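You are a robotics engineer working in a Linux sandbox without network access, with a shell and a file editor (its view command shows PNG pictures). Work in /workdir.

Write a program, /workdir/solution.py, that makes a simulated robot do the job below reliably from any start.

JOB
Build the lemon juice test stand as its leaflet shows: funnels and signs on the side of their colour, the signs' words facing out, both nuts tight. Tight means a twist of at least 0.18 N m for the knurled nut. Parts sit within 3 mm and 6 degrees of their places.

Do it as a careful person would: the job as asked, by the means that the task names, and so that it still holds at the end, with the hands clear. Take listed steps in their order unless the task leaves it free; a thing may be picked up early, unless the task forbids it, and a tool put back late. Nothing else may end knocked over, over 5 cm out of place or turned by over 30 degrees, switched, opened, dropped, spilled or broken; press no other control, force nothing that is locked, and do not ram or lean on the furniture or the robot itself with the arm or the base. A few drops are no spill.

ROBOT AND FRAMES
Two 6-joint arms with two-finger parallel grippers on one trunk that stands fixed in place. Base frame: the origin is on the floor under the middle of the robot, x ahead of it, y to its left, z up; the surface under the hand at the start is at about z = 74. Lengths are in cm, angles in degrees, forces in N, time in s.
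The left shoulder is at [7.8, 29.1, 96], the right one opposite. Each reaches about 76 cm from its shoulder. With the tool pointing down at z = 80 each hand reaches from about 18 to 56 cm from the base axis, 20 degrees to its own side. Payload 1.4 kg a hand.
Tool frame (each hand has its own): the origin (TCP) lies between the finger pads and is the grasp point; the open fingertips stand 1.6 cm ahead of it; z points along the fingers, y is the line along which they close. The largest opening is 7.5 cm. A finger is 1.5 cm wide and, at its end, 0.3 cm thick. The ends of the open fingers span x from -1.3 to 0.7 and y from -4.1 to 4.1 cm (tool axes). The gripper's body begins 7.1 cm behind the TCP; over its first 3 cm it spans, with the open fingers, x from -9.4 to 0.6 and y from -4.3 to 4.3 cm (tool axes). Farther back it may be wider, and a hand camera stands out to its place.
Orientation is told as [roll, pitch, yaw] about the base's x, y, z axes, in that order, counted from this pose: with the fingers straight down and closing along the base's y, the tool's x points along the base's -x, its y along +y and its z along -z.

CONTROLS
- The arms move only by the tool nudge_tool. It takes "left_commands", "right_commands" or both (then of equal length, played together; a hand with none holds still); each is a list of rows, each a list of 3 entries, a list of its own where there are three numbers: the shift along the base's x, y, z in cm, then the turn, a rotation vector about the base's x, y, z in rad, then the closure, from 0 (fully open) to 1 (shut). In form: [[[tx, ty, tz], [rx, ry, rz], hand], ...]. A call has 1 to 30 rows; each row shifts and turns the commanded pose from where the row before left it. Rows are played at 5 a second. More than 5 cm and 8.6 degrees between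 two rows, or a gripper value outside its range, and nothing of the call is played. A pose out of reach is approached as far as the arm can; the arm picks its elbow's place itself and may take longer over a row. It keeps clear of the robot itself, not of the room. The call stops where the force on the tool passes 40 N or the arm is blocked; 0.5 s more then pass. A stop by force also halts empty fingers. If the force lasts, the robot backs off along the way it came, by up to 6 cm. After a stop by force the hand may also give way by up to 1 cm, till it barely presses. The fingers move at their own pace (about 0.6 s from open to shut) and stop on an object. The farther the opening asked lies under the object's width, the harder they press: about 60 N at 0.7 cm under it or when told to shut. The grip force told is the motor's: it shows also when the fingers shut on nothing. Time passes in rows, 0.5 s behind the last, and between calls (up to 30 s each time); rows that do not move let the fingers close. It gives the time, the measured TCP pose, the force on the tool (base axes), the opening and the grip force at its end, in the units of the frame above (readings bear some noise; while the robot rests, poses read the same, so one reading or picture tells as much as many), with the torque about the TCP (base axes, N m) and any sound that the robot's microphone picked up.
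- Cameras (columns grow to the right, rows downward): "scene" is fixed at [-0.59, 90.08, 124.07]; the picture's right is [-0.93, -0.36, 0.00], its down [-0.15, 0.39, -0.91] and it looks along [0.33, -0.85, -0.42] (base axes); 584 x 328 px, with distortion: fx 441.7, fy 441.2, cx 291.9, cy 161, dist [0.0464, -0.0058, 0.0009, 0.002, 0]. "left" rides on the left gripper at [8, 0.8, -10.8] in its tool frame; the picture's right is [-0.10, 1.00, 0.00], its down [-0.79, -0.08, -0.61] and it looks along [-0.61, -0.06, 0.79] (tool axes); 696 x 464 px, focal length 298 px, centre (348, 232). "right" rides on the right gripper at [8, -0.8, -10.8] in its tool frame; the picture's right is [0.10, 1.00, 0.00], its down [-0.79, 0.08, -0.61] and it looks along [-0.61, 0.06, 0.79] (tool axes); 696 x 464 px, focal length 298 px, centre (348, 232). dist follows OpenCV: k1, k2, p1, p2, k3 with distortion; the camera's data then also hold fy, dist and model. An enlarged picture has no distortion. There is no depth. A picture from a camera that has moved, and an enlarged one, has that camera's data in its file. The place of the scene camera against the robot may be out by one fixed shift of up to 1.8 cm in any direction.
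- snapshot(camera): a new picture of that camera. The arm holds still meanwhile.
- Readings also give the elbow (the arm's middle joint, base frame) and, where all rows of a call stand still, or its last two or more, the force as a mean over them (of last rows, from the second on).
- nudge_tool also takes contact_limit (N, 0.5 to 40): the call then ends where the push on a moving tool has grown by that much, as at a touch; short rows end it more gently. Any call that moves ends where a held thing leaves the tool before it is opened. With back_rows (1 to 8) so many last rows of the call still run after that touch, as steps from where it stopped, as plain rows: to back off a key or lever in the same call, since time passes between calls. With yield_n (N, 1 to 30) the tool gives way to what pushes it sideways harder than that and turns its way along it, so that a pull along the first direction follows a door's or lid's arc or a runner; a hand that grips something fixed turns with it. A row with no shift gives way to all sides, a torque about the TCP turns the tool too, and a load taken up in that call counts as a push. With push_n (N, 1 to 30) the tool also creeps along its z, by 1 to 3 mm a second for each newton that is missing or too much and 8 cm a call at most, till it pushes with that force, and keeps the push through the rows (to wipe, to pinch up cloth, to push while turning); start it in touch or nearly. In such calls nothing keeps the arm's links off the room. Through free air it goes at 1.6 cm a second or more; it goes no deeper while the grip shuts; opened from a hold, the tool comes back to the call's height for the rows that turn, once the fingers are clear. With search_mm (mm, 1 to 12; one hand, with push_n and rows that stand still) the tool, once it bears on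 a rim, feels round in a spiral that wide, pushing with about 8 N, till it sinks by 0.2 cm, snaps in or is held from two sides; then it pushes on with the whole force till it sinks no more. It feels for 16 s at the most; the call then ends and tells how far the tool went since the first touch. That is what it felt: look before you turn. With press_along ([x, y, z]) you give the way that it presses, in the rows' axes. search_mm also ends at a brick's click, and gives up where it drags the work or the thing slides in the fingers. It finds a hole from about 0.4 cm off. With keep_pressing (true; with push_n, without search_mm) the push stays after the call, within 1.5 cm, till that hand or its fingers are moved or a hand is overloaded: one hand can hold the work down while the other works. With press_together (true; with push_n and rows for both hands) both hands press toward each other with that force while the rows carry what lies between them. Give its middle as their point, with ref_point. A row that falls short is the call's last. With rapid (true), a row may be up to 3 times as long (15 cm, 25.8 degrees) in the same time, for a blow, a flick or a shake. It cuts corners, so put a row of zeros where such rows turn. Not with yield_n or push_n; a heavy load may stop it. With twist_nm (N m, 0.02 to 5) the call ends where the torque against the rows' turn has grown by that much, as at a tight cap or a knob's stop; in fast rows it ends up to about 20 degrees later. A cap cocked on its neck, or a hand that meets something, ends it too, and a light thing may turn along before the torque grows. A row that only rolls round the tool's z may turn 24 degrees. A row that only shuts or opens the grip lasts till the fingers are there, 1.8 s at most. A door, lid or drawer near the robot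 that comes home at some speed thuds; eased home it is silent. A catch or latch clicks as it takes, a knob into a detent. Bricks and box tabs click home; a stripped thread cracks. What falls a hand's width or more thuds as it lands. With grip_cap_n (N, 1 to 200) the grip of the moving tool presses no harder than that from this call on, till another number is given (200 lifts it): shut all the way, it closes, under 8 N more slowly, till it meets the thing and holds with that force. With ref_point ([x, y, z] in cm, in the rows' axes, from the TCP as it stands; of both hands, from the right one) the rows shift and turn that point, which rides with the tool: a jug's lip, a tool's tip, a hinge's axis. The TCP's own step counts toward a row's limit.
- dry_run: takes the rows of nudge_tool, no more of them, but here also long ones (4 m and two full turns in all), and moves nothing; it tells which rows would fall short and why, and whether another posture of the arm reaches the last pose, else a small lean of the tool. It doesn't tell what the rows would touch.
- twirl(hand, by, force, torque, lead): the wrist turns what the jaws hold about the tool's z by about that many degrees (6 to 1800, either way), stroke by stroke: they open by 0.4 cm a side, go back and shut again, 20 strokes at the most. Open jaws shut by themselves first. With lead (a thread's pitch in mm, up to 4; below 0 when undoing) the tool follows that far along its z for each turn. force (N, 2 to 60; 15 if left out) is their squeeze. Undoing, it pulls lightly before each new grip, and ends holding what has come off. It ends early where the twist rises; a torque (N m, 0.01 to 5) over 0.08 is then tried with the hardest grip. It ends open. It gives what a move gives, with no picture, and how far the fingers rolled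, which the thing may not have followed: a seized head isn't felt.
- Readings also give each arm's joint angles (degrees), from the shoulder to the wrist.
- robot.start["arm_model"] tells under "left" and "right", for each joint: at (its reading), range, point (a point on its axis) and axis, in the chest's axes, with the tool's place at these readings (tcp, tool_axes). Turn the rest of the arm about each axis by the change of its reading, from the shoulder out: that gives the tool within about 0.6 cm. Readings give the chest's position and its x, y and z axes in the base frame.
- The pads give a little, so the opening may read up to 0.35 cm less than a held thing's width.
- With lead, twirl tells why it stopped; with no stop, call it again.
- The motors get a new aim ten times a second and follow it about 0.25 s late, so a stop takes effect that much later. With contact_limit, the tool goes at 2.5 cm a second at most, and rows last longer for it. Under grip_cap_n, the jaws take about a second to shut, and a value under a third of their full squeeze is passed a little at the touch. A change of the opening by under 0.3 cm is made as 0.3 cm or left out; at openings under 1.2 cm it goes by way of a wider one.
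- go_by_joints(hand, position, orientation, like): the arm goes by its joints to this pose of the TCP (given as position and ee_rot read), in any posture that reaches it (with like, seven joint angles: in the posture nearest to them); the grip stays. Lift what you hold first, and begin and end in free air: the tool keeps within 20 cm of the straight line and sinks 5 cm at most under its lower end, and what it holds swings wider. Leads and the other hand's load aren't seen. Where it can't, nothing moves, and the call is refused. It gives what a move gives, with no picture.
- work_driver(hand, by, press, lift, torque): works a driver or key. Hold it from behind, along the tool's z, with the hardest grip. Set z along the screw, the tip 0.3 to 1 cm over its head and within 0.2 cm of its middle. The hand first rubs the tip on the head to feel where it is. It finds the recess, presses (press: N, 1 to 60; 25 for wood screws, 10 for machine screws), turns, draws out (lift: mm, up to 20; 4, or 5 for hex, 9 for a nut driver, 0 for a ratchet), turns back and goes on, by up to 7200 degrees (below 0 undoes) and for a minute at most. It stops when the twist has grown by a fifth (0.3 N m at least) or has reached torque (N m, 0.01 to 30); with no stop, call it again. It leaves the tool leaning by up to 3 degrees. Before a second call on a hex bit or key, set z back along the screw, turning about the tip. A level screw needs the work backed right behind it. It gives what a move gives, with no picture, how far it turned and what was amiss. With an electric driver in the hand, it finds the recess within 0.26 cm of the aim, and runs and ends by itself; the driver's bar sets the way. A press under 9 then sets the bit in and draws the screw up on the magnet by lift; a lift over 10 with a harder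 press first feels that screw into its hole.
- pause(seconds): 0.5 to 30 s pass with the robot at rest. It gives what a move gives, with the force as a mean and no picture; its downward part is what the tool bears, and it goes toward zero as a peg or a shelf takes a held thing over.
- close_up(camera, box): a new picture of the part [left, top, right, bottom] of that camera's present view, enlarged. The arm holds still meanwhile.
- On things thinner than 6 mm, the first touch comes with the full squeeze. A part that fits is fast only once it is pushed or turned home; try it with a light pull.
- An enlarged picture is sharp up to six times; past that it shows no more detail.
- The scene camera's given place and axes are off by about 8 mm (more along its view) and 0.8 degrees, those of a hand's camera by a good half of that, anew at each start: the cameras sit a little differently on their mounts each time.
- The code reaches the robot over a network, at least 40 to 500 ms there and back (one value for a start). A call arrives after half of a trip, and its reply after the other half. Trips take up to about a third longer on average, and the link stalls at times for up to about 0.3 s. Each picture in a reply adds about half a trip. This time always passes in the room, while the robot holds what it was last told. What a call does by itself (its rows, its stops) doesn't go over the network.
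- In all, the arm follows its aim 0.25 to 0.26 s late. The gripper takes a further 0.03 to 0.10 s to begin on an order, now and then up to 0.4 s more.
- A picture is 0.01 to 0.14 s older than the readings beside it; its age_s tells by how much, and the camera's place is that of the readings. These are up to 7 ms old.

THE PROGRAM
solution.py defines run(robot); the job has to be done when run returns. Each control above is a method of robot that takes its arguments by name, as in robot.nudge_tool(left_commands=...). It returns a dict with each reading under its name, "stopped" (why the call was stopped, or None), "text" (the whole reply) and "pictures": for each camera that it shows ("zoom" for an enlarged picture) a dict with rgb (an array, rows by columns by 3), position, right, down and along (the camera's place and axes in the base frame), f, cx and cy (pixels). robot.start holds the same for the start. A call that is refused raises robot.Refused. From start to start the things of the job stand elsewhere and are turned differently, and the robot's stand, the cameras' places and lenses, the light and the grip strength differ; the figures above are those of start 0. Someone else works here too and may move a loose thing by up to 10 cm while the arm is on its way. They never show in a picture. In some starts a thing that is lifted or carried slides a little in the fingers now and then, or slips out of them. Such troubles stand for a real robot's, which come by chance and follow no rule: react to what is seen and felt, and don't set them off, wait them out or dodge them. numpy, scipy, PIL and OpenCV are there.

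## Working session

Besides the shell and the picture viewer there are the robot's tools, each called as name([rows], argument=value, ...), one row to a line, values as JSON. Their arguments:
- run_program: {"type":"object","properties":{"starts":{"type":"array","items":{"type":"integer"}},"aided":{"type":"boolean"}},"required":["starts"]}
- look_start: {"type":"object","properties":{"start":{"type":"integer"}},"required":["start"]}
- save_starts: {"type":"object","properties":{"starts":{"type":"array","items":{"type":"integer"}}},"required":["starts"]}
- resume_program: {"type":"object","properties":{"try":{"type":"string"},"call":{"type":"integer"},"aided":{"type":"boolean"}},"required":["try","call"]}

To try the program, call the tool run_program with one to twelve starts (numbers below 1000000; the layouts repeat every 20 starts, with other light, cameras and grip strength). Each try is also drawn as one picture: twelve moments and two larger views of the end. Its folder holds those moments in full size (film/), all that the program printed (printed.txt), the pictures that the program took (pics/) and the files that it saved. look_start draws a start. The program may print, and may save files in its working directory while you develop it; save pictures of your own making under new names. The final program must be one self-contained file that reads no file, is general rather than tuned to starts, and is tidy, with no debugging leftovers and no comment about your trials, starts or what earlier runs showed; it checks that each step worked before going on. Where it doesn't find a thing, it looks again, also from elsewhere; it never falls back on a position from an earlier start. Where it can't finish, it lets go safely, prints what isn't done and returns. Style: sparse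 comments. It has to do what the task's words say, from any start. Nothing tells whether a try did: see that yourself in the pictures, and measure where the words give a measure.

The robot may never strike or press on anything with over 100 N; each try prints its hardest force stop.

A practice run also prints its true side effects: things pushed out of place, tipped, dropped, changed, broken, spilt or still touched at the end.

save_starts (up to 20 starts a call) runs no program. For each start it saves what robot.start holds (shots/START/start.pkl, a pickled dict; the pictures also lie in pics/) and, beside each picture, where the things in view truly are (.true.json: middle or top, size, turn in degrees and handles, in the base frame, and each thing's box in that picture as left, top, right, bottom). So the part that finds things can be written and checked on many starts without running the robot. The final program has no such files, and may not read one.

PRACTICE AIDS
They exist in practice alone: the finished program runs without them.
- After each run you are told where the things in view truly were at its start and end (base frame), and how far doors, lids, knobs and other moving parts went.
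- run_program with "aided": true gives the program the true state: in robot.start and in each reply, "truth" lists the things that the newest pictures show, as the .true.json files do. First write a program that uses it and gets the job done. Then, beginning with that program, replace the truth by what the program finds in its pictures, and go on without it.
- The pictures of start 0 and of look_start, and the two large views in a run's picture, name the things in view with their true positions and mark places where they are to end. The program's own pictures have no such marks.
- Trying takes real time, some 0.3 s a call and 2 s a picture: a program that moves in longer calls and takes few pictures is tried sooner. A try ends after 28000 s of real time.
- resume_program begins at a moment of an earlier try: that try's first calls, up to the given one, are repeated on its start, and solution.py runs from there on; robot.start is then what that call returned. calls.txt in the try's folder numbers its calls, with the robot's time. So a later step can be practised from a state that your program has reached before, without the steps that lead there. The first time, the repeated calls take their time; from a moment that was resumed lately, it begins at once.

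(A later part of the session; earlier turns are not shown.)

View /workdir/v/a.png

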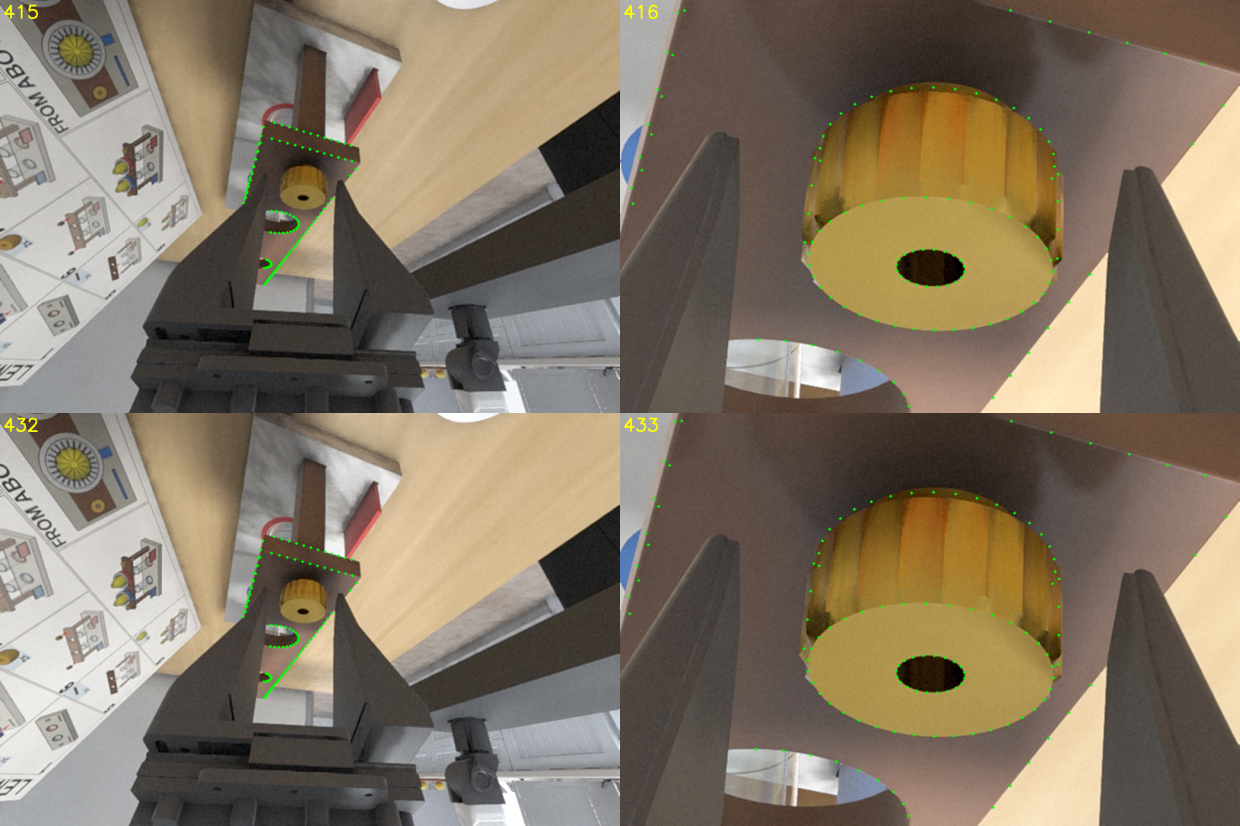

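```bash
cd /workdir && wc -l src/*.py && cat src/j_hands.py
```

```text
  143 src/a_geom.py
  302 src/b_arm.py
  204 src/c_shapes.py
  173 src/d_vision.py
  137 src/e_room.py
  104 src/f_calib.py
  183 src/g_find.py
  237 src/h_plan.py
   77 src/i_survey.py
  330 src/j_hands.py
  115 src/k_job.py
 2005 total
# ---------------------------------------------------------------- taking and placing

GRIP_FORCE = dict(sign=25, glass=14, post=30, bridge=30, nut=25, funnel=30, sieve=25, cone=20)
# How far a part is inside what takes it.
DEPTH = dict(sign=1.0, glass=0.7, post=1.6, bridge=2.2, nut=0.4, funnel=2.4, sieve=1.0, cone=2.9)
# For each try at a seat: how far to aim beyond it, as the camera looks, and how far to swing the part's ends.
ASIDE = ((0, 0), (0, 0), (-0.1, 0), (0, 0), (-0.05, 0.1), (-0.05, -0.1), (0.1, 0), (-0.2, 0), (0.2, 0))


def corners_of(part, pose=None):
    return apply(part.pose if pose is None else pose, np.vstack([s.corners for s in part.shape.solids]))


def in_the_way(room, *parts):
    held = [s for arm in room.arms if arm.load and arm.load[0] not in parts for s in arm.load[0].solids(arm.tool @ arm.load[1])]
    return room.solids(parts) + held


def fit_standing(room, part, views, sideways=0.3, turning=1.5):
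    spread = [sideways, sideways, 0.12, 0.4, 0.4, turning if part.shape.period else 0]
    fit = Fit(part.shape, upright(part.pose), spread, views, in_the_way(room, part))
    say('    see', part.name, round(fit.match, 2), round(fit.weakest, 2), fit.count, step_to(part.pose, fit.pose)) #dev
    return fit


def fit_held(room, arm, views, looseness=1.0):
    part, held = arm.load
    tool = arm.tool
    sigmas = np.array([0.12, 0.04, 0.12, 0.8, 2.0, 0.8]) * looseness
    fit = Fit(part.shape, tool @ held, spread_in(tool, tool @ held, sigmas), views, in_the_way(room, part))
    say('    held', part.name, round(fit.match, 2), round(fit.weakest, 2), fit.count, step_to(held, inv(tool) @ fit.pose)) #dev
    if fit.good:
        arm.load = part, inv(tool) @ fit.pose
    return fit if fit.good or looseness > 2 else fit_held(room, arm, views, 3.0)


def look_at_held(room, arm, looseness=1.0):
    return fit_held(room, arm, [room.look(arm, corners_of(arm.load[0], arm.tool @ arm.load[1]))], looseness)


def close_on(arm, part, grasp, pose):
    held = inv(arm.tool) @ pose
    arm.grip(0, GRIP_FORCE[part.kind])
    say('    width', arm.width) #dev
    if not max(grasp.width - 0.6, 0.4 * grasp.width) < arm.width < grasp.width + 0.4:
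        arm.grip(grasp.opening)
        arm.line(arm.tool @ shift(z=-BACK_OFF))
        raise Trouble(f"the fingers missed the {part.name}")
    arm.load, arm.grasp = (part, shift(y=-(held @ grasp.pose)[1, 3]) @ held), grasp


def find_again(room, arm, part):
    """Looks round the place where a part was last seen, from farther off each time."""
    x, y = part.pose[:2, 3]
    front, back, right, left = room.table
    top = front + 1, back - 1, right + 1, left - 1
    area = max(x - 15, front), min(x + 15, back), max(y - 15, right), min(y + 15, left)
    views, fixtures = [room.look(arm)], room.fixtures
    room.fixtures = fixtures + [(drum((13, 0), (13, part.shape.height)), standing(x, y))]
    try:
        q = room.viewpoints(arm, np.array([x, y, TABLE]), (28, 42))
        for bearing in (0, -40, 40):
            sight = np.array([x, y]) - (arm.tool_at(q) @ arm.mount)[:, :2, 3]
            turned_off = np.degrees(np.arctan2(sight[:, 1], sight[:, 0])) - bearing
            room.travel(arm, q[(np.abs(turned_off) + 2 * np.abs(norm(sight) - 15)).argmin()])
            views.append(room.look(arm))
    finally:
        room.fixtures = fixtures
    solids = room.solids([part]) + fixtures[2:]
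    poses = [find_bridge(views, area, solids)] if part.kind == "bridge" else find_loose(views, part, area, top, solids)
    if not poses or poses[0] is None:
        raise Trouble(f"the {part.name} is not to be found")
    part.pose, part.keyed = poses[0], False
    say('    found again', part.pose[:2, 3]) #dev


def pick(room, arm, part, grasp):
    """Takes the part and lifts it, unless a closer look calls for another plan."""
    room.park(arm.mate)
    arm.opening = grasp.opening
    room.travel(arm, arm.joints(part.pose @ grasp.pose @ shift(z=-BACK_OFF)))
    view = room.look(arm, np.vstack([corners_of(part, shift(d, d) @ part.pose) for d in (-0.7, 0.7)]))
    fit = fit_standing(room, part, [view], 0.4, 3 if part.keyed else dict(sieve=25, cone=9).get(part.kind, 3))
    if not fit.good:
        return find_again(room, arm, part)
    change = step_to(part.pose, fit.pose)
    part.pose = upright(fit.pose)
    if abs(change[5]) > 6 or norm(change[:3]) > 1.2:
        return
    tool = part.pose @ grasp.pose
    arm.follow(np.vstack([arm.straight(A, B) for A, B in ((arm.tool, tool @ shift(z=-3)), (tool @ shift(z=-3), tool))]), 1.0)
    say('    came', step_to(arm.tool, tool)) #dev
    arm.trim(tool, np.eye(4), 0.08, 4)
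    if abs(arm.tool[2, 3] - tool[2, 3]) > 0.12:
        arm.sink(arm.tool[2, 3] - tool[2, 3], np.eye(4))
        say('    sank', step_to(arm.tool, tool)) #dev
    close_on(arm, part, grasp, part.pose)
    look_at_held(room, arm)
    arm.line(shift(z=lift_for(part)) @ arm.tool)
    look_at_held(room, arm, 0.6)


def hand_over(room, part, taker, grasp, pose):
    giver = taker.mate
    room.park(taker)
    room.travel(giver, giver.joints(pose @ inv(giver.load[1])))
    look_at_held(room, giver, 0.7)
    pose, taker.opening = giver.tool @ giver.load[1], grasp.opening
    room.travel(taker, taker.joints(pose @ grasp.pose @ shift(z=-STAND_OFF)))
    for back, doubt in ((3.5, 0.5), (1.5, 0.15), (0, 0.1)):
        view = room.look(taker, np.vstack([corners_of(part, shift(d, d, d) @ pose) for d in (-doubt, doubt)]))
        view.hands = hand_solids(taker.tool, taker.width) + hand_solids(pose @ inv(giver.load[1]), giver.width)
        fit = Fit(part.shape, pose, doubt * np.array([1, 1, 1, 4, 4, 4]), [view])
        say('    offered', round(fit.match, 2), round(fit.weakest, 2), fit.count, step_to(pose, fit.pose)) #dev
        if not fit.good and back > 1:
            taker.line(pose @ grasp.pose @ shift(z=-STAND_OFF))
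            raise Trouble(f"the {part.name} can't be made out in the other hand")
        pose = fit.pose if fit.good else pose
        taker.line(pose @ grasp.pose @ shift(z=-back), 0.8)
        say('    came', step_to(taker.tool, pose @ grasp.pose @ shift(z=-back))) #dev
    close_on(taker, part, grasp, pose)
    giver.load = None
    giver.grip(giver.grasp.opening)
    giver.line(giver.tool @ shift(z=-STAND_OFF))
    look_at_held(room, taker, 1.5)


def read_socket(room, arm):
    """Shows the held cone's underside to the other hand: the ribs leave open how its square socket lies."""
    (part, held), viewer = arm.load, arm.mate
    found = meeting(room, part, arm, Grasp(inv(held), arm.grasp.opening, arm.grasp.width), PEEKS)
    if not found:
        raise Trouble("the cone's underside can't be brought into view")
    pose, peek = found
    room.park(viewer)
    room.travel(arm, arm.joints(pose @ inv(held)))
    look_at_held(room, arm, 0.7)
    pose = arm.tool @ arm.load[1]
    room.travel(viewer, viewer.joints(pose @ peek.pose))
    view = room.look(viewer, np.vstack([corners_of(part, shift(d, d, d) @ pose) for d in (-1, 1)]))
    pose = Fit(part.shape, pose, [0.6, 0.6, 0.6, 2, 2, 2], [view]).pose
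    matches = [Fit(SHAPES["socket"], pose @ turn(Z, yaw), [0.04] * 3 + [1.5] * 3, [view], search=False).match for yaw in (0, 30, 60)]
    say('    socket', np.array(matches)) #dev
    if max(matches) < sorted(matches)[1] + 0.2:
        raise Trouble("the cone's socket can't be made out")
    arm.load, part.keyed = (part, arm.load[1] @ turn(Z, 30 * np.argmax(matches))), True


def let_go(room, arm):
    part, held = arm.load
    arm.relax()
    part.pose = upright(arm.tool @ held)
    arm.load = None
    arm.grip(arm.grasp.opening)
    arm.line(arm.tool @ shift(z=-BACK_OFF))
    fit = fit_standing(room, part, [room.look(arm, corners_of(part))])
    if fit.good:
        part.pose = fit.pose
    return fit


def fit_support(room, support, views, shape=None, apart=(), looseness=1.0):
    guess = upright(support.pose) if looseness >= 1 else support.pose
    fit = Fit(shape or support.shape, guess, np.array([0.25, 0.25, 0.2, 0.6, 0.6, 0.7]) * looseness, views,
              in_the_way(room, support, *apart))
    say('    base', support.name, round(fit.match, 2), round(fit.weakest, 2), fit.count, step_to(support.pose, fit.pose)) #dev
    if fit.good:
        support.pose = fit.pose
    return fit


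def aim(room, arm, seat, yaw, looseness=0.3):
    """Looks at the held part and its seat together; gives the pose that the part is to have."""
    part, held = arm.load
    if part.kind == "bridge":
        posts = [seat.below("post", s) for s in (-1, 1)]
        views = [room.look(arm)] + [room.look(arm, apply(post.pose, ring(3, POST_TOP))) for post in posts]
        fit_held(room, arm, views, looseness)
        fit_support(room, seat.support, views, SHAPES["frame"], posts, max(looseness, 0.4))
        return seat.pose() @ turn(Z, yaw)
    views = [room.look(arm)] if seat.support.kind in ("slab", "bridge") else []
    views.append(room.look(arm, np.vstack([corners_of(part, arm.tool @ held), corners_of(part, seat.pose())])))
    fit_held(room, arm, views[-1:], looseness)
    fit_support(room, seat.support, views, looseness=max(looseness, 0.4))
    return seat.pose() @ turn(Z, yaw)


def insert(room, arm, seat, goal):
    """Lowers the held part into its seat; after a miss it aims anew, and later a little aside."""
    part = arm.load[0]
    depth, yaw = DEPTH[part.kind], yaw_of(inv(seat.pose()) @ goal)
    radius, entered = part.shape.radius if part.shape.period else 0.1, min(0.4, depth / 2)

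    def tool_for(height):
        return shift(z=height) @ goal @ inv(arm.load[1])

    def height():
        return (arm.tool @ arm.load[1])[2, 3] - goal[2, 3]

    room.park(arm.mate)
    room.travel(arm, arm.joints(tool_for(depth + 1.4)))
    for attempt, (ahead, twist) in enumerate(ASIDE):
        if attempt % 3 == 0:
            arm.line(tool_for(depth + 1.4), 0.6, free=False)
            goal = aim(room, arm, seat, yaw, 1.5)
        arm.line(tool_for(depth + 0.35), 0.8, free=not attempt)
        say('    came', step_to(goal, arm.tool @ arm.load[1])) #dev
        arm.trim(shift(z=depth) @ goal, arm.load[1], 0.07, 3, radius)
        goal = aim(room, arm, seat, yaw)
        sight = goal[:2, 3] - (arm.tool @ arm.mount)[:2, 3]
        target = moved(goal, [*ahead * sight / norm(sight), depth - 0.05, 0, 0, np.degrees(twist / max(radius, 2))])
        arm.trim(target, arm.load[1], radius=radius)
        arm.sink(height() - depth + 0.6, arm.load[1])
        say('    probe', depth, step_to(goal, arm.tool @ arm.load[1])) #dev
        if height() > depth - entered:
            arm.wiggle(2.5, arm.load[1])
            say('    wiggle', step_to(goal, arm.tool @ arm.load[1])) #dev
        if height() < depth - entered:
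            arm.line(shift(z=-height() - 0.2) @ arm.tool, 0.6, free=False)
            say('    down', step_to(goal, arm.tool @ arm.load[1])) #dev
            arm.wiggle(3, arm.load[1])
        goal = aim(room, arm, seat, yaw)
        say('    seen', step_to(goal, arm.tool @ arm.load[1])) #dev
        truth(part.kind) #dev
        if height() < min(0.3, depth / 2):
            return
        arm.line(shift(z=depth + 0.8 - height()) @ arm.tool, 0.5, free=False)
    raise Trouble(f"the {part.name} does not go in")


def set_down(room, arm, pose):
    room.park(arm.mate)
    room.travel(arm, arm.joints(shift(z=2.5) @ pose @ inv(arm.load[1])))
    look_at_held(room, arm, 0.7)
    arm.line(shift(z=0.3) @ pose @ inv(arm.load[1]), 0.7)
    arm.line(shift(z=-0.3) @ pose @ inv(arm.load[1]), 0.5, free=False)
    say('    set', step_to(pose, arm.tool @ arm.load[1])) #dev
    let_go(room, arm)


# ---------------------------------------------------------------- the nuts

PITCH, THREAD, NUT_OPENING, TIGHTENING = 0.1, 0.6, 3.8, 0.3


def widest_sweep(room, nut):
    """The arm, the hold and the headings with which a nut can be turned farthest at a stroke."""
    headings, options = np.arange(-140, 141, 10.0), []
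    for arm, tilt in itertools.product(room.arms, range(0, 50, 7)):
        hold = pinch(0, 0, 0.55, 1.0, 0, tilt)
        able = np.ones(len(headings), bool)
        for height in (-THREAD, 3.0):
            q = arm.joints(standing(*nut.pose[:2, 3], nut.pose[2, 3] + height, headings) @ hold)
            able &= leeway(q) > 4
        able[able] = room.clearance(arm, q[able], NUT_OPENING, without=[nut]) > 1 if able.any() else False
        labels, count = ndimage.label(able)
        for run in (headings[labels == k + 1] for k in range(count)):
            span = min(np.ptp(run), 180)
            options.append((span - 1.5 * tilt, arm, hold, run.mean() + span / 2, span))
    if not options or max(option[4] for option in options) < 30:
        raise NoWay("the nut is out of reach")
    return max(options, key=lambda option: option[0])[1:]


def swing(arm, nut, hold, start, end, speed, press=0.0, **options):
    """Swings the hand round the nut's axis; gives the heading reached and the reply."""
    headings = np.linspace(start, end, int(abs(end - start) / 4) + 2)
    heights = nut.pose[2, 3] + np.minimum(headings - start, 0) * PITCH / 360
    path = arm.timed(arm.joints(standing(*nut.pose[:2, 3], heights, headings) @ hold)[1:], speed)
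    push = np.array([arm.bracing(np.array([0, 0, -press]), np.eye(4), q) for q in path])
    reply = arm.send(arm.with_lead(path) + push, **options)
    return end + wrap(yaw_of(arm.tool @ inv(hold)) - end), reply


def screw_on(room, seat):
    """Runs a nut down its stud stroke by stroke, then tightens it."""
    nut = seat.part
    arm, hold, start, span = widest_sweep(room, nut)

    def gap():
        views = [room.look(arm), room.look(arm, corners_of(nut))]
        fit_support(room, seat.support, views)
        fit = fit_standing(room, nut, views[1:])
        if not fit.good:
            raise Trouble("the nut is not on its stud")
        nut.pose = upright(fit.pose)
        truth('nut') #dev
        return step_to(seat.pose(), nut.pose)[Z] + THREAD

    def stroke(angle, speed, grip, twist, press=0.0):
        arm.grip(0, grip)
        heading, reply = swing(arm, nut, hold, start, start - angle, speed, press, twist_nm=twist)
        if not reply["stopped"]:
            idling.append(reply[arm.name + "_torque"][Z])
        say('   stroke', round(start - heading), arm.width, reply[arm.name + '_torque']) #dev
        arm.relax()
        arm.grip(NUT_OPENING)
        nut.pose = shift(z=(heading - start) * PITCH / 360) @ nut.pose
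        swing(arm, nut, hold, heading, start, 5)
        return "torque" in (reply["stopped"] or "")

    def tighten():
        """Turns in short steps till the wrist reads enough more than it did while the nut ran free."""
        arm.grip(0, 60)
        heading, torque = start, 0
        while torque < TIGHTENING and heading > start - span + 8:
            _, reply = swing(arm, nut, hold, heading, heading - 8, 1.5)
            heading -= 8
            torque = reply[arm.name + "_torque"][Z] - np.median(idling)
            say('   tighten', start - heading, round(torque, 2), arm.width); truth('nut') #dev
        arm.relax()
        arm.grip(NUT_OPENING)
        return torque >= TIGHTENING

    idling = [0.1]
    room.park(arm.mate)
    arm.opening = NUT_OPENING
    room.travel(arm, arm.joints(standing(*nut.pose[:3, 3] + [0, 0, 3], start) @ hold))
    gap()
    arm.line(standing(*nut.pose[:3, 3], start) @ hold)
    for count in range(int(360 * 10 / span)):
        if count % 3 == 0:
            left = gap()
            say('   gap', left) #dev
        if stroke(span, 5, 15, 0.2, 1.5 * (left > THREAD - 0.15)) and gap() < 0.15:
            if tighten():
                arm.line(shift(z=3) @ arm.tool)
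                return
            swing(arm, nut, hold, yaw_of(arm.tool @ inv(hold)), start, 5)
    raise Trouble("the nut does not get tight")
```

```bash
cd /workdir && cat src/k_job.py src/h_plan.py
```

```text
# ---------------------------------------------------------------- the job

class Seat:
    """A place in the stand: on top of its supports, at an offset in the first one's frame."""

    def __init__(self, room, kind, side):
        self.room, self.kind, self.side = room, kind, side
        self.colour = ("red" if side > 0 else "blue") if kind in ("sign", "funnel") else kind
        self.part = None

    def below(self, kind, side=None):
        return next(s.part for s in self.room.seats if s.kind == kind and side in (None, s.side))

    @property
    def support(self):
        if self.kind in ("nut", "funnel"):
            return self.below("bridge")
        if self.kind in ("sieve", "cone"):
            return self.below("funnel" if self.kind == "sieve" else "sieve", self.side)
        return self.room.parts[0]

    def pose(self):
        slab, T, s = self.room.parts[0].pose, self.support.pose, self.side
        if self.kind in ("nut", "funnel"):
            T = T @ turn(Z, 180 * (abs(yaw_of(inv(slab) @ T)) > 90))
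        x, y, rim = dict(
            sign=(SLOT_X, SLOT_Y, SLAB_TOP), glass=(RING_X, ROW_Y, SLAB_TOP), post=(SOCKET_X, ROW_Y, SLAB_TOP),
            bridge=(0, ROW_Y, SLAB_TOP - DEPTH["post"] + POST_TOP), nut=(SOCKET_X, 0, POST_TOP - POST_WOOD),
            funnel=(RING_X, 0, BRIDGE_TOP), sieve=(0, 0, FUNNEL_TOP), cone=(0, 0, 3.2))[self.kind]
        T = T @ shift(s * x, y, rim - DEPTH[self.kind])
        return standing(*T[:3, 3], yaw_of(slab)) if self.kind == "sieve" else T


def step_on(room, part, goals, seat=None):
    """Takes the next step toward one of the goals, in a seat or on the table; tells if the part is there."""
    steps = Planner(room, part, goals).steps()
    how, arm, grasp, pose = steps[0]
    say(room.robot.t, len(room.robot.log), part.name, [(h, a.name, round(180 - lean_of(g.pose)), T[:2, 3]) for h, a, g, T in steps]) #dev
    try:
        if how == "pick":
            pick(room, arm, part, grasp)
        elif how == "air":
            hand_over(room, part, arm, grasp, pose)
        elif seat and part.kind == "cone" and not part.keyed:
            read_socket(room, arm)
            return False
        elif how == "table" or not seat:
            set_down(room, arm, pose)
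        else:
            insert(room, arm, seat, pose)
            let_go(room, arm)
            say('    result', step_to(seat.pose(), part.pose)); truth(part.kind) #dev
    except Dropped:
        arm = room.holder(part)
        say('    DROP', (arm.tool @ arm.load[1])[:3, 3]); truth(part.kind) #dev
        part.pose, arm.load = standing(*(arm.tool @ arm.load[1])[:2, 3]), None
        arm.grip(FULL_OPENING)
        find_again(room, arm, part)
        return False
    except Trouble as trouble:
        say('    TROUBLE', trouble) #dev
        part.setbacks.append((arm, pose @ grasp.pose))
        return False
    return how == "seat"


def make_way(room, part, goals):
    """Moves aside the nearest loose part that keeps the hands from this one."""
    parts = room.parts
    loose = [p for p in parts if p is not part and not p.done and p.kind not in ("slab", "rack", "sign")]
    loose.sort(key=lambda p: norm(p.pose[:2, 3] - part.pose[:2, 3]))
    for count, other in enumerate(loose[:4]):
        room.parts = [p for p in parts if p not in loose[:count + 1]]
        try:
            Planner(room, part, goals).steps()
        except NoWay:
            continue
        finally:
            room.parts = parts
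        places = free_poses(room, other, keep_out=[(drum((20, 0), (20, 9)), upright(part.pose))])
        if places and any(step_on(room, other, places) for _ in range(8)):
            return
    raise Trouble(f"no grasp gets the {part.name} to its place")


def fill(room, seat):
    free = [p for p in room.parts if (p.kind, p.colour) == (seat.kind, seat.colour) and not p.done]
    part = min(free, key=lambda p: norm(p.pose[:2, 3] - seat.pose()[:2, 3]))
    for _ in range(20):
        goals = turned(seat.pose(), 30 if part.kind == "cone" and not part.keyed else part.shape.period)
        try:
            if step_on(room, part, goals, seat):
                part.done, seat.part = True, part
                return
        except NoWay:
            make_way(room, part, goals)
    raise Trouble(f"the {part.name} could not be put in its place")


def build(room):
    for seat in room.seats:
        if seat.part is None:
            fill(room, seat)
            if seat.kind == "nut":
                screw_on(room, seat)
            checkpoint(room, f'{seat.kind}{seat.side}') #dev


def run(robot):
    room = Room(robot)
    survey(room)
    room.seats = [Seat(room, kind, side) for kind in ("sign", "glass", "post", "bridge", "nut", "funnel", "sieve", "cone")
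                  for side in ((0,) if kind == "bridge" else (1, -1))]
    checkpoint(room, 'survey') #dev
    build(room)
# ---------------------------------------------------------------- choosing grasps

TILTS = (-30, -15, 0, 7, 14, 21, 28, 35, 42, 49, 56, 63)
BACK_OFF, STAND_OFF = 4.0, 9.0
AIR = (shift(*np.transpose([(31, 0, 101), (37, 0, 105)]))[:, None] @ np.block([
    [Rotation.random(2500, random_state=0).as_matrix(), np.zeros((2500, 3, 1))],
    [np.zeros((2500, 1, 3)), np.ones((2500, 1, 1))]])).reshape(-1, 4, 4)


class Grasp:
    """A tool pose in a part's frame, the opening to come with, and the width between the pads."""

    def __init__(self, pose, opening, width, cost=0.0):
        self.pose, self.opening, self.width, self.cost = pose, opening, width, cost


def pinch(x, y, tips, depth, heading, tilt):
    """The tool pose with the fingertips down at the height tips, and their last stretch centred on x, y."""
    face = grid(np.arange(-3, 0.61, 0.05), [0], np.arange(-1, 1.61, 0.05))
    face = apply(pointing(0, tilt), face[face[:, 0] >= finger_back(face[:, 2])])
    low = face[:, 2].min()
    ahead = face[face[:, 2] < low + depth, 0].mean() if tilt else 0.0
    return standing(x, y, tips, heading) @ shift(-ahead, 0, -low) @ pointing(0, tilt)


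def make_grasps():
    def family(places, tips, depth, opening, width, cost=0.0, tilts=TILTS, best=None):
        level = {tilt: pinch(0, 0, tips, depth, 0, tilt) for tilt in tilts}
        return [Grasp(standing(x, y, 0, heading) @ level[tilt], opening, width, cost + (best is not None) * max(0, (best or 0) - tilt) / 10)
                for x, y, heading in places for tilt in tilts]

    def centred(step, first=0):
        return [(0, 0, heading) for heading in range(first, 360, step)]

    rim = [(4.08 * np.sin(np.radians(a)), -4.08 * np.cos(np.radians(a)), a + side)
           for a in range(45, 316, 15) for side in (0, 180)]
    along = [(x, 0, heading) for x in (-1.6, 0, 1.6) for heading in (0, 180)]
    by_foot = [Grasp(shift(z=4.6) @ turn(Y, 180) @ g.pose, g.opening, g.width)
               for g in family(along, 3.1, 1.5, 2.2, 0.4, tilts=(0, 21, 42, 49))]
    return dict(
        sign=family(centred(180, 90), 2.3, 1.8, 7.5, 5.6) + family(centred(180), 2.7, 1.8, 2.2, 0.4, 1.5) + by_foot,
        glass=family(centred(15), 4.8, 1.8, 6.4, 4.3) + family(centred(15), 6.3, 1.3, 6.4, 4.35, 2.0, (56, 63, 67)),
        post=family(centred(90), 7.5, 1.8, 3.8, 1.8),
        bridge=family(centred(180, 90), 0.3, 0.9, 7.5, 6.9, tilts=TILTS[2:]),
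        nut=family(centred(15), 0.3, 1.2, 4.4, 2.55),
        funnel=family(rim, 4.55, 0.8, 2.2, 0.45, 1.0) + family([(0, -5.4, 90), (0, -5.4, 270)], 4.0, 1.4, 3.2, 1.4, best=35),
        sieve=family(centred(90), 1.6, 1.4, 3.2, 1.36),
        cone=family(centred(30, 15), 1.15, 1.0, 6.6, 4.65))


def make_peeks():
    """Poses, in a cone's frame, for an empty hand whose camera is to see its underside."""
    mount, found = nominal_mount(0), []
    for heading, slant, roll in itertools.product(range(0, 360, 45), (10, 28), range(0, 360, 45)):
        camera = turn(Z, heading) @ turn(X, slant) @ turn(Z, roll) @ shift(z=-18) @ turn(X, -22)
        found.append(Grasp(camera @ inv(mount), FULL_OPENING, FULL_OPENING))
    return found


GRASPS, PEEKS = make_grasps(), make_peeks()


def effort(arm, tools, moves, easy_tilt=50):
    """How awkward these tool poses are, with the moves (lift, back) that go with them; inf where out of reach."""
    q = arm.joints(tools)
    room = leeway(q)
    able = room > 1
    for lift, back in moves:
        room[able] = np.minimum(room[able], leeway(arm.joints(shift(z=lift) @ tools[able] @ shift(z=-back))))
    tilt = 180 - lean_of(tools)
    cost = 4 / np.maximum(room, 1) + (tilt / easy_tilt) ** 2 + (q[..., 4] / 60) ** 2 + (q[..., 5] / 150) ** 2 + (q[..., 0] / 90) ** 4
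    return np.where(room > 1.5, cost, np.inf)


def passing_costs(givers, takers):
    """For each pair of grasps the cost of handing over from one to the other; inf where the hands would touch."""
    def gaps(holding, coming):
        balls = np.array([np.vstack([hand_balls(0, g.opening) - [0, 0, back, 0, 0] for back in (0, 1.5, 4, STAND_OFF)]) for g in coming])
        points = apply(np.array([g.pose for g in coming]), balls[..., :3])
        sizes = balls[..., 3] + 1.0 * (1 - balls[..., 4])
        return np.array([np.min([solid.distance(apply(inv(T), points)) - sizes
                                 for solid, T in hand_solids(g.pose, g.width) + [(CAMERA, g.pose)]], (0, 2)) for g in holding])

    gap = np.minimum(gaps(givers, takers), gaps(takers, givers).T)
    facing = np.array([g.pose[:3, 2] for g in givers]) @ np.array([g.pose[:3, 2] for g in takers]).T
    return np.where(gap > 0.45, 5 + facing + 0.7 / np.maximum(gap, 0.1), np.inf)


def meeting(room, part, arm, grasp, offers):
    """A pose in the air at which one arm holds the part and the other has one of the offered poses at it."""
    poses, moves = AIR @ shift(z=-part.shape.height / 2), [(0, STAND_OFF)]
    cost = effort(arm, poses @ grasp.pose, moves, 120)
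    poses, cost = poses[np.isfinite(cost)], cost[np.isfinite(cost)]
    cost = cost[:, None] + effort(arm.mate, poses[:, None] @ np.array([g.pose for g in offers]), moves, 120)
    for n, k in zip(*np.unravel_index(np.argsort(cost, axis=None)[:min(40, np.isfinite(cost).sum())], cost.shape)):
        gap, balls = 4, []
        for hand, g in ((arm, grasp), (arm.mate, offers[k])):
            q = hand.joints(poses[n] @ g.pose @ shift(z=[0, -STAND_OFF]))
            gap = min(gap, room.clearance(hand, q, g.opening, without=[part]).min())
            balls.append(room.balls(hand, q[:1], g.opening))
        (a, size_a), (b, size_b) = balls
        apart, links = norm(a[0, :, None] - b[0]) - size_a[:, None] - size_b, len(LINK_SIZES)
        if gap > TRAVEL_GAP and min(apart[:links].min(), apart[:, :links].min()) > 3:
            return poses[n], offers[k]
    return None


class Planner:
    """Seeks the easiest way to take a part to one of the goals, by way of the table or the other hand if need be.

    A hold is an arm with a grasp; cost rates each hold at each pose: the part's own, the goals and the stops."""

    def __init__(self, room, part, goals):
        self.room, self.part, self.holder = room, part, room.holder(part)
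        self.grasps = list(GRASPS[part.kind])
        if self.holder:
            self.grasps.append(Grasp(inv(self.holder.load[1]), self.holder.grasp.opening, self.holder.grasp.width))
        self.held, self.own = np.array([g.pose for g in self.grasps]), np.array([g.cost for g in self.grasps])
        self.moves, self.checked, self.meetings = [(lift_for(part), 0), (0, BACK_OFF)], set(), {}
        self.poses, self.first_stop = np.array([part.pose, *goals]), 1 + len(goals)
        self.cost = self.rate(self.poses)
        self.passing = np.full((2, len(self.grasps), len(self.grasps)), np.inf)

    def rate(self, poses):
        tools = poses[:, None] @ self.held
        cost = np.stack([effort(arm, tools, self.moves) + self.own / 2 for arm in self.room.arms], 1)
        for arm, tool in self.part.setbacks:
            near = (norm(tools[..., :3, 3] - tool[:3, 3]) < 3) & ((tools[..., :3, :3] * tool[:3, :3]).sum((-1, -2)) > 2.95)
            cost[:, self.room.arms.index(arm)] += 3 * near
        return cost

    def cheapest(self, changes):
        """The best series of steps (how, pose's index, arm, grasp), each but the last leading to a new hold."""
        cost, count = self.cost, len(self.grasps)
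        have = cost[0].copy()
        if self.holder:
            have[:] = np.inf
            have[self.room.arms.index(self.holder), -1] = 0
        trails = {hold: [] if self.holder else [("pick", 0, *hold)] for hold in np.ndindex(have.shape)}
        best = np.inf, []
        for left in range(changes, -1, -1):
            total = have + cost[1:self.first_stop]
            n, a, g = np.unravel_index(total.argmin(), total.shape)
            if total[n, a, g] < best[0]:
                best = total[n, a, g], trails[a, g] + [("seat", n + 1, a, g)]
            if not left:
                return best
            put = (have + cost).reshape(len(cost), -1)
            put[:self.first_stop] = np.inf
            by_table, by_air = put.min(1)[:, None, None] + cost + 3, (have[:, :, None] + self.passing)[::-1]
            further = {}
            for a, g in trails:
                n, giver = by_table[:, a, g].argmin(), by_air[a, :, g].argmin()
                if by_table[n, a, g] < by_air[a, giver, g]:
                    before = divmod(put[n].argmin(), count)
                    further[a, g] = trails[before] + [("table", n, *before), ("pick", n, a, g)]
                else:
                    further[a, g] = trails[1 - a, giver] + [("air", giver, a, g)]
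            have, trails = np.minimum(by_table.min(0), by_air.min(1)), further
            have[:, len(GRASPS[self.part.kind]):] = np.inf

    def holds_up(self, how, n, a, g):
        """Strikes what would touch something in this step; tells if there was nothing new to check."""
        arm = self.room.arms[a]
        if how == "air":
            if (n, a, g) not in self.meetings:
                self.meetings[n, a, g] = meeting(self.room, self.part, arm.mate, self.grasps[n], [self.grasps[g]])
            if self.meetings[n, a, g] is None:
                self.passing[1 - a, n, g] = np.inf
            return self.meetings[n, a, g] is not None
        if (n, a) in self.checked:
            return True
        self.checked.add((n, a))
        least = np.where(np.arange(len(self.grasps)) < len(GRASPS[self.part.kind]), 0.85, 0.5)
        for opening in {grasp.opening for grasp in self.grasps}:
            for lift, back in [(0, 0)] + self.moves:
                which = np.flatnonzero(np.isfinite(self.cost[n, a]) & [grasp.opening == opening for grasp in self.grasps])
                if len(which):
                    q = arm.joints(shift(z=lift) @ self.poses[n] @ self.held[which] @ shift(z=-back))
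                    self.cost[n, a, which[self.room.clearance(arm, q, opening, without=[self.part]) < least[which]]] = np.inf
        return False

    def search(self, changes):
        while True:
            total, steps = self.cheapest(changes)
            if all([self.holds_up(*step) for step in steps]):
                return total, steps

    def steps(self):
        """A list of (how, arm, grasp, the part's pose)."""
        if self.part.kind == "nut":
            self.cost[1:] += (180 - lean_of(self.poses[1:, None] @ self.held))[:, None] / 4
        total, steps = self.search(0)
        stops = free_poses(self.room, self.part) if total > 5 and self.part.kind != "sign" else []
        if stops:
            self.poses, self.cost = np.vstack([self.poses, stops]), np.vstack([self.cost, self.rate(np.array(stops))])
            total, steps = self.search(2)
        if total > (8 if self.part.kind == "sign" else 100):
            self.passing[:] = passing_costs(self.grasps, self.grasps)
            total, steps = self.search(4)
        if not steps:
            raise NoWay(f"no grasp gets the {self.part.name} to its place")
        self.total = total #dev
        return [(how, self.room.arms[a], self.grasps[g], self.meetings[n, a, g][0] if how == "air" else self.poses[n])
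                for how, n, a, g in steps]


def lift_for(part):
    return dict(sign=3.0, post=3.6).get(part.kind, max(2.5, DEPTH[part.kind] + 1.4))


def turned(pose, period, step=15):
    return [pose @ turn(Z, angle) for angle in np.arange(0, 360, period or step)]


def free_poses(room, part, margin=2.2, keep_out=(), count=14):
    """Free places on the table for a part, well spread, in many headings."""
    front, _, right, left = room.table
    places = grid(np.arange(max(front, 22), 60, 1.5), np.arange(right, left, 1.5), [TABLE])
    yaws = np.arange(0, 360, 15) + yaw_of(part.pose)
    long = part.kind == "bridge"
    outline = grid(np.arange(-14, 15, 2), (-2.8, 0, 2.8), [0]) if long else ring(part.shape.radius, 0, 12)
    outline = np.vstack([outline, np.zeros(3)])
    poses = standing(*places.T[:, :, None], yaws[:12] if long else yaws[:1]).reshape(-1, 4, 4)
    points = apply(poses, outline)
    gap = np.minimum(points[..., 0] - front + 1.0, np.minimum(points[..., 1] - right, left - points[..., 1]) - 3).min(1)
    for solid, T in room.solids([part]) + room.fixtures + list(keep_out):
        points[..., 2] = np.clip(apply(T, solid.corners)[:, 2].mean(), TABLE, TABLE + 5)
        gap = np.minimum(gap, solid.distance(apply(inv(T), points)).min(1))
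    poses, gap = poses[gap > margin], gap[gap > margin]
    worth = np.minimum(gap, 5) - 0.15 * np.abs(poses[:, 0, 3] - 35) - 0.06 * np.abs(poses[:, 1, 3])
    found = []
    while len(found) < count * (4 if long else 1) and np.isfinite(worth).any():
        found.append(poses[worth.argmax()])
        d = step_to(found[-1], poses)
        worth[(norm(d[:, :2]) < 6) & (np.abs(d[:, 5]) < 20)] = -np.inf
    return [T for pose in found for T in turned(pose, 180 * long)]
```

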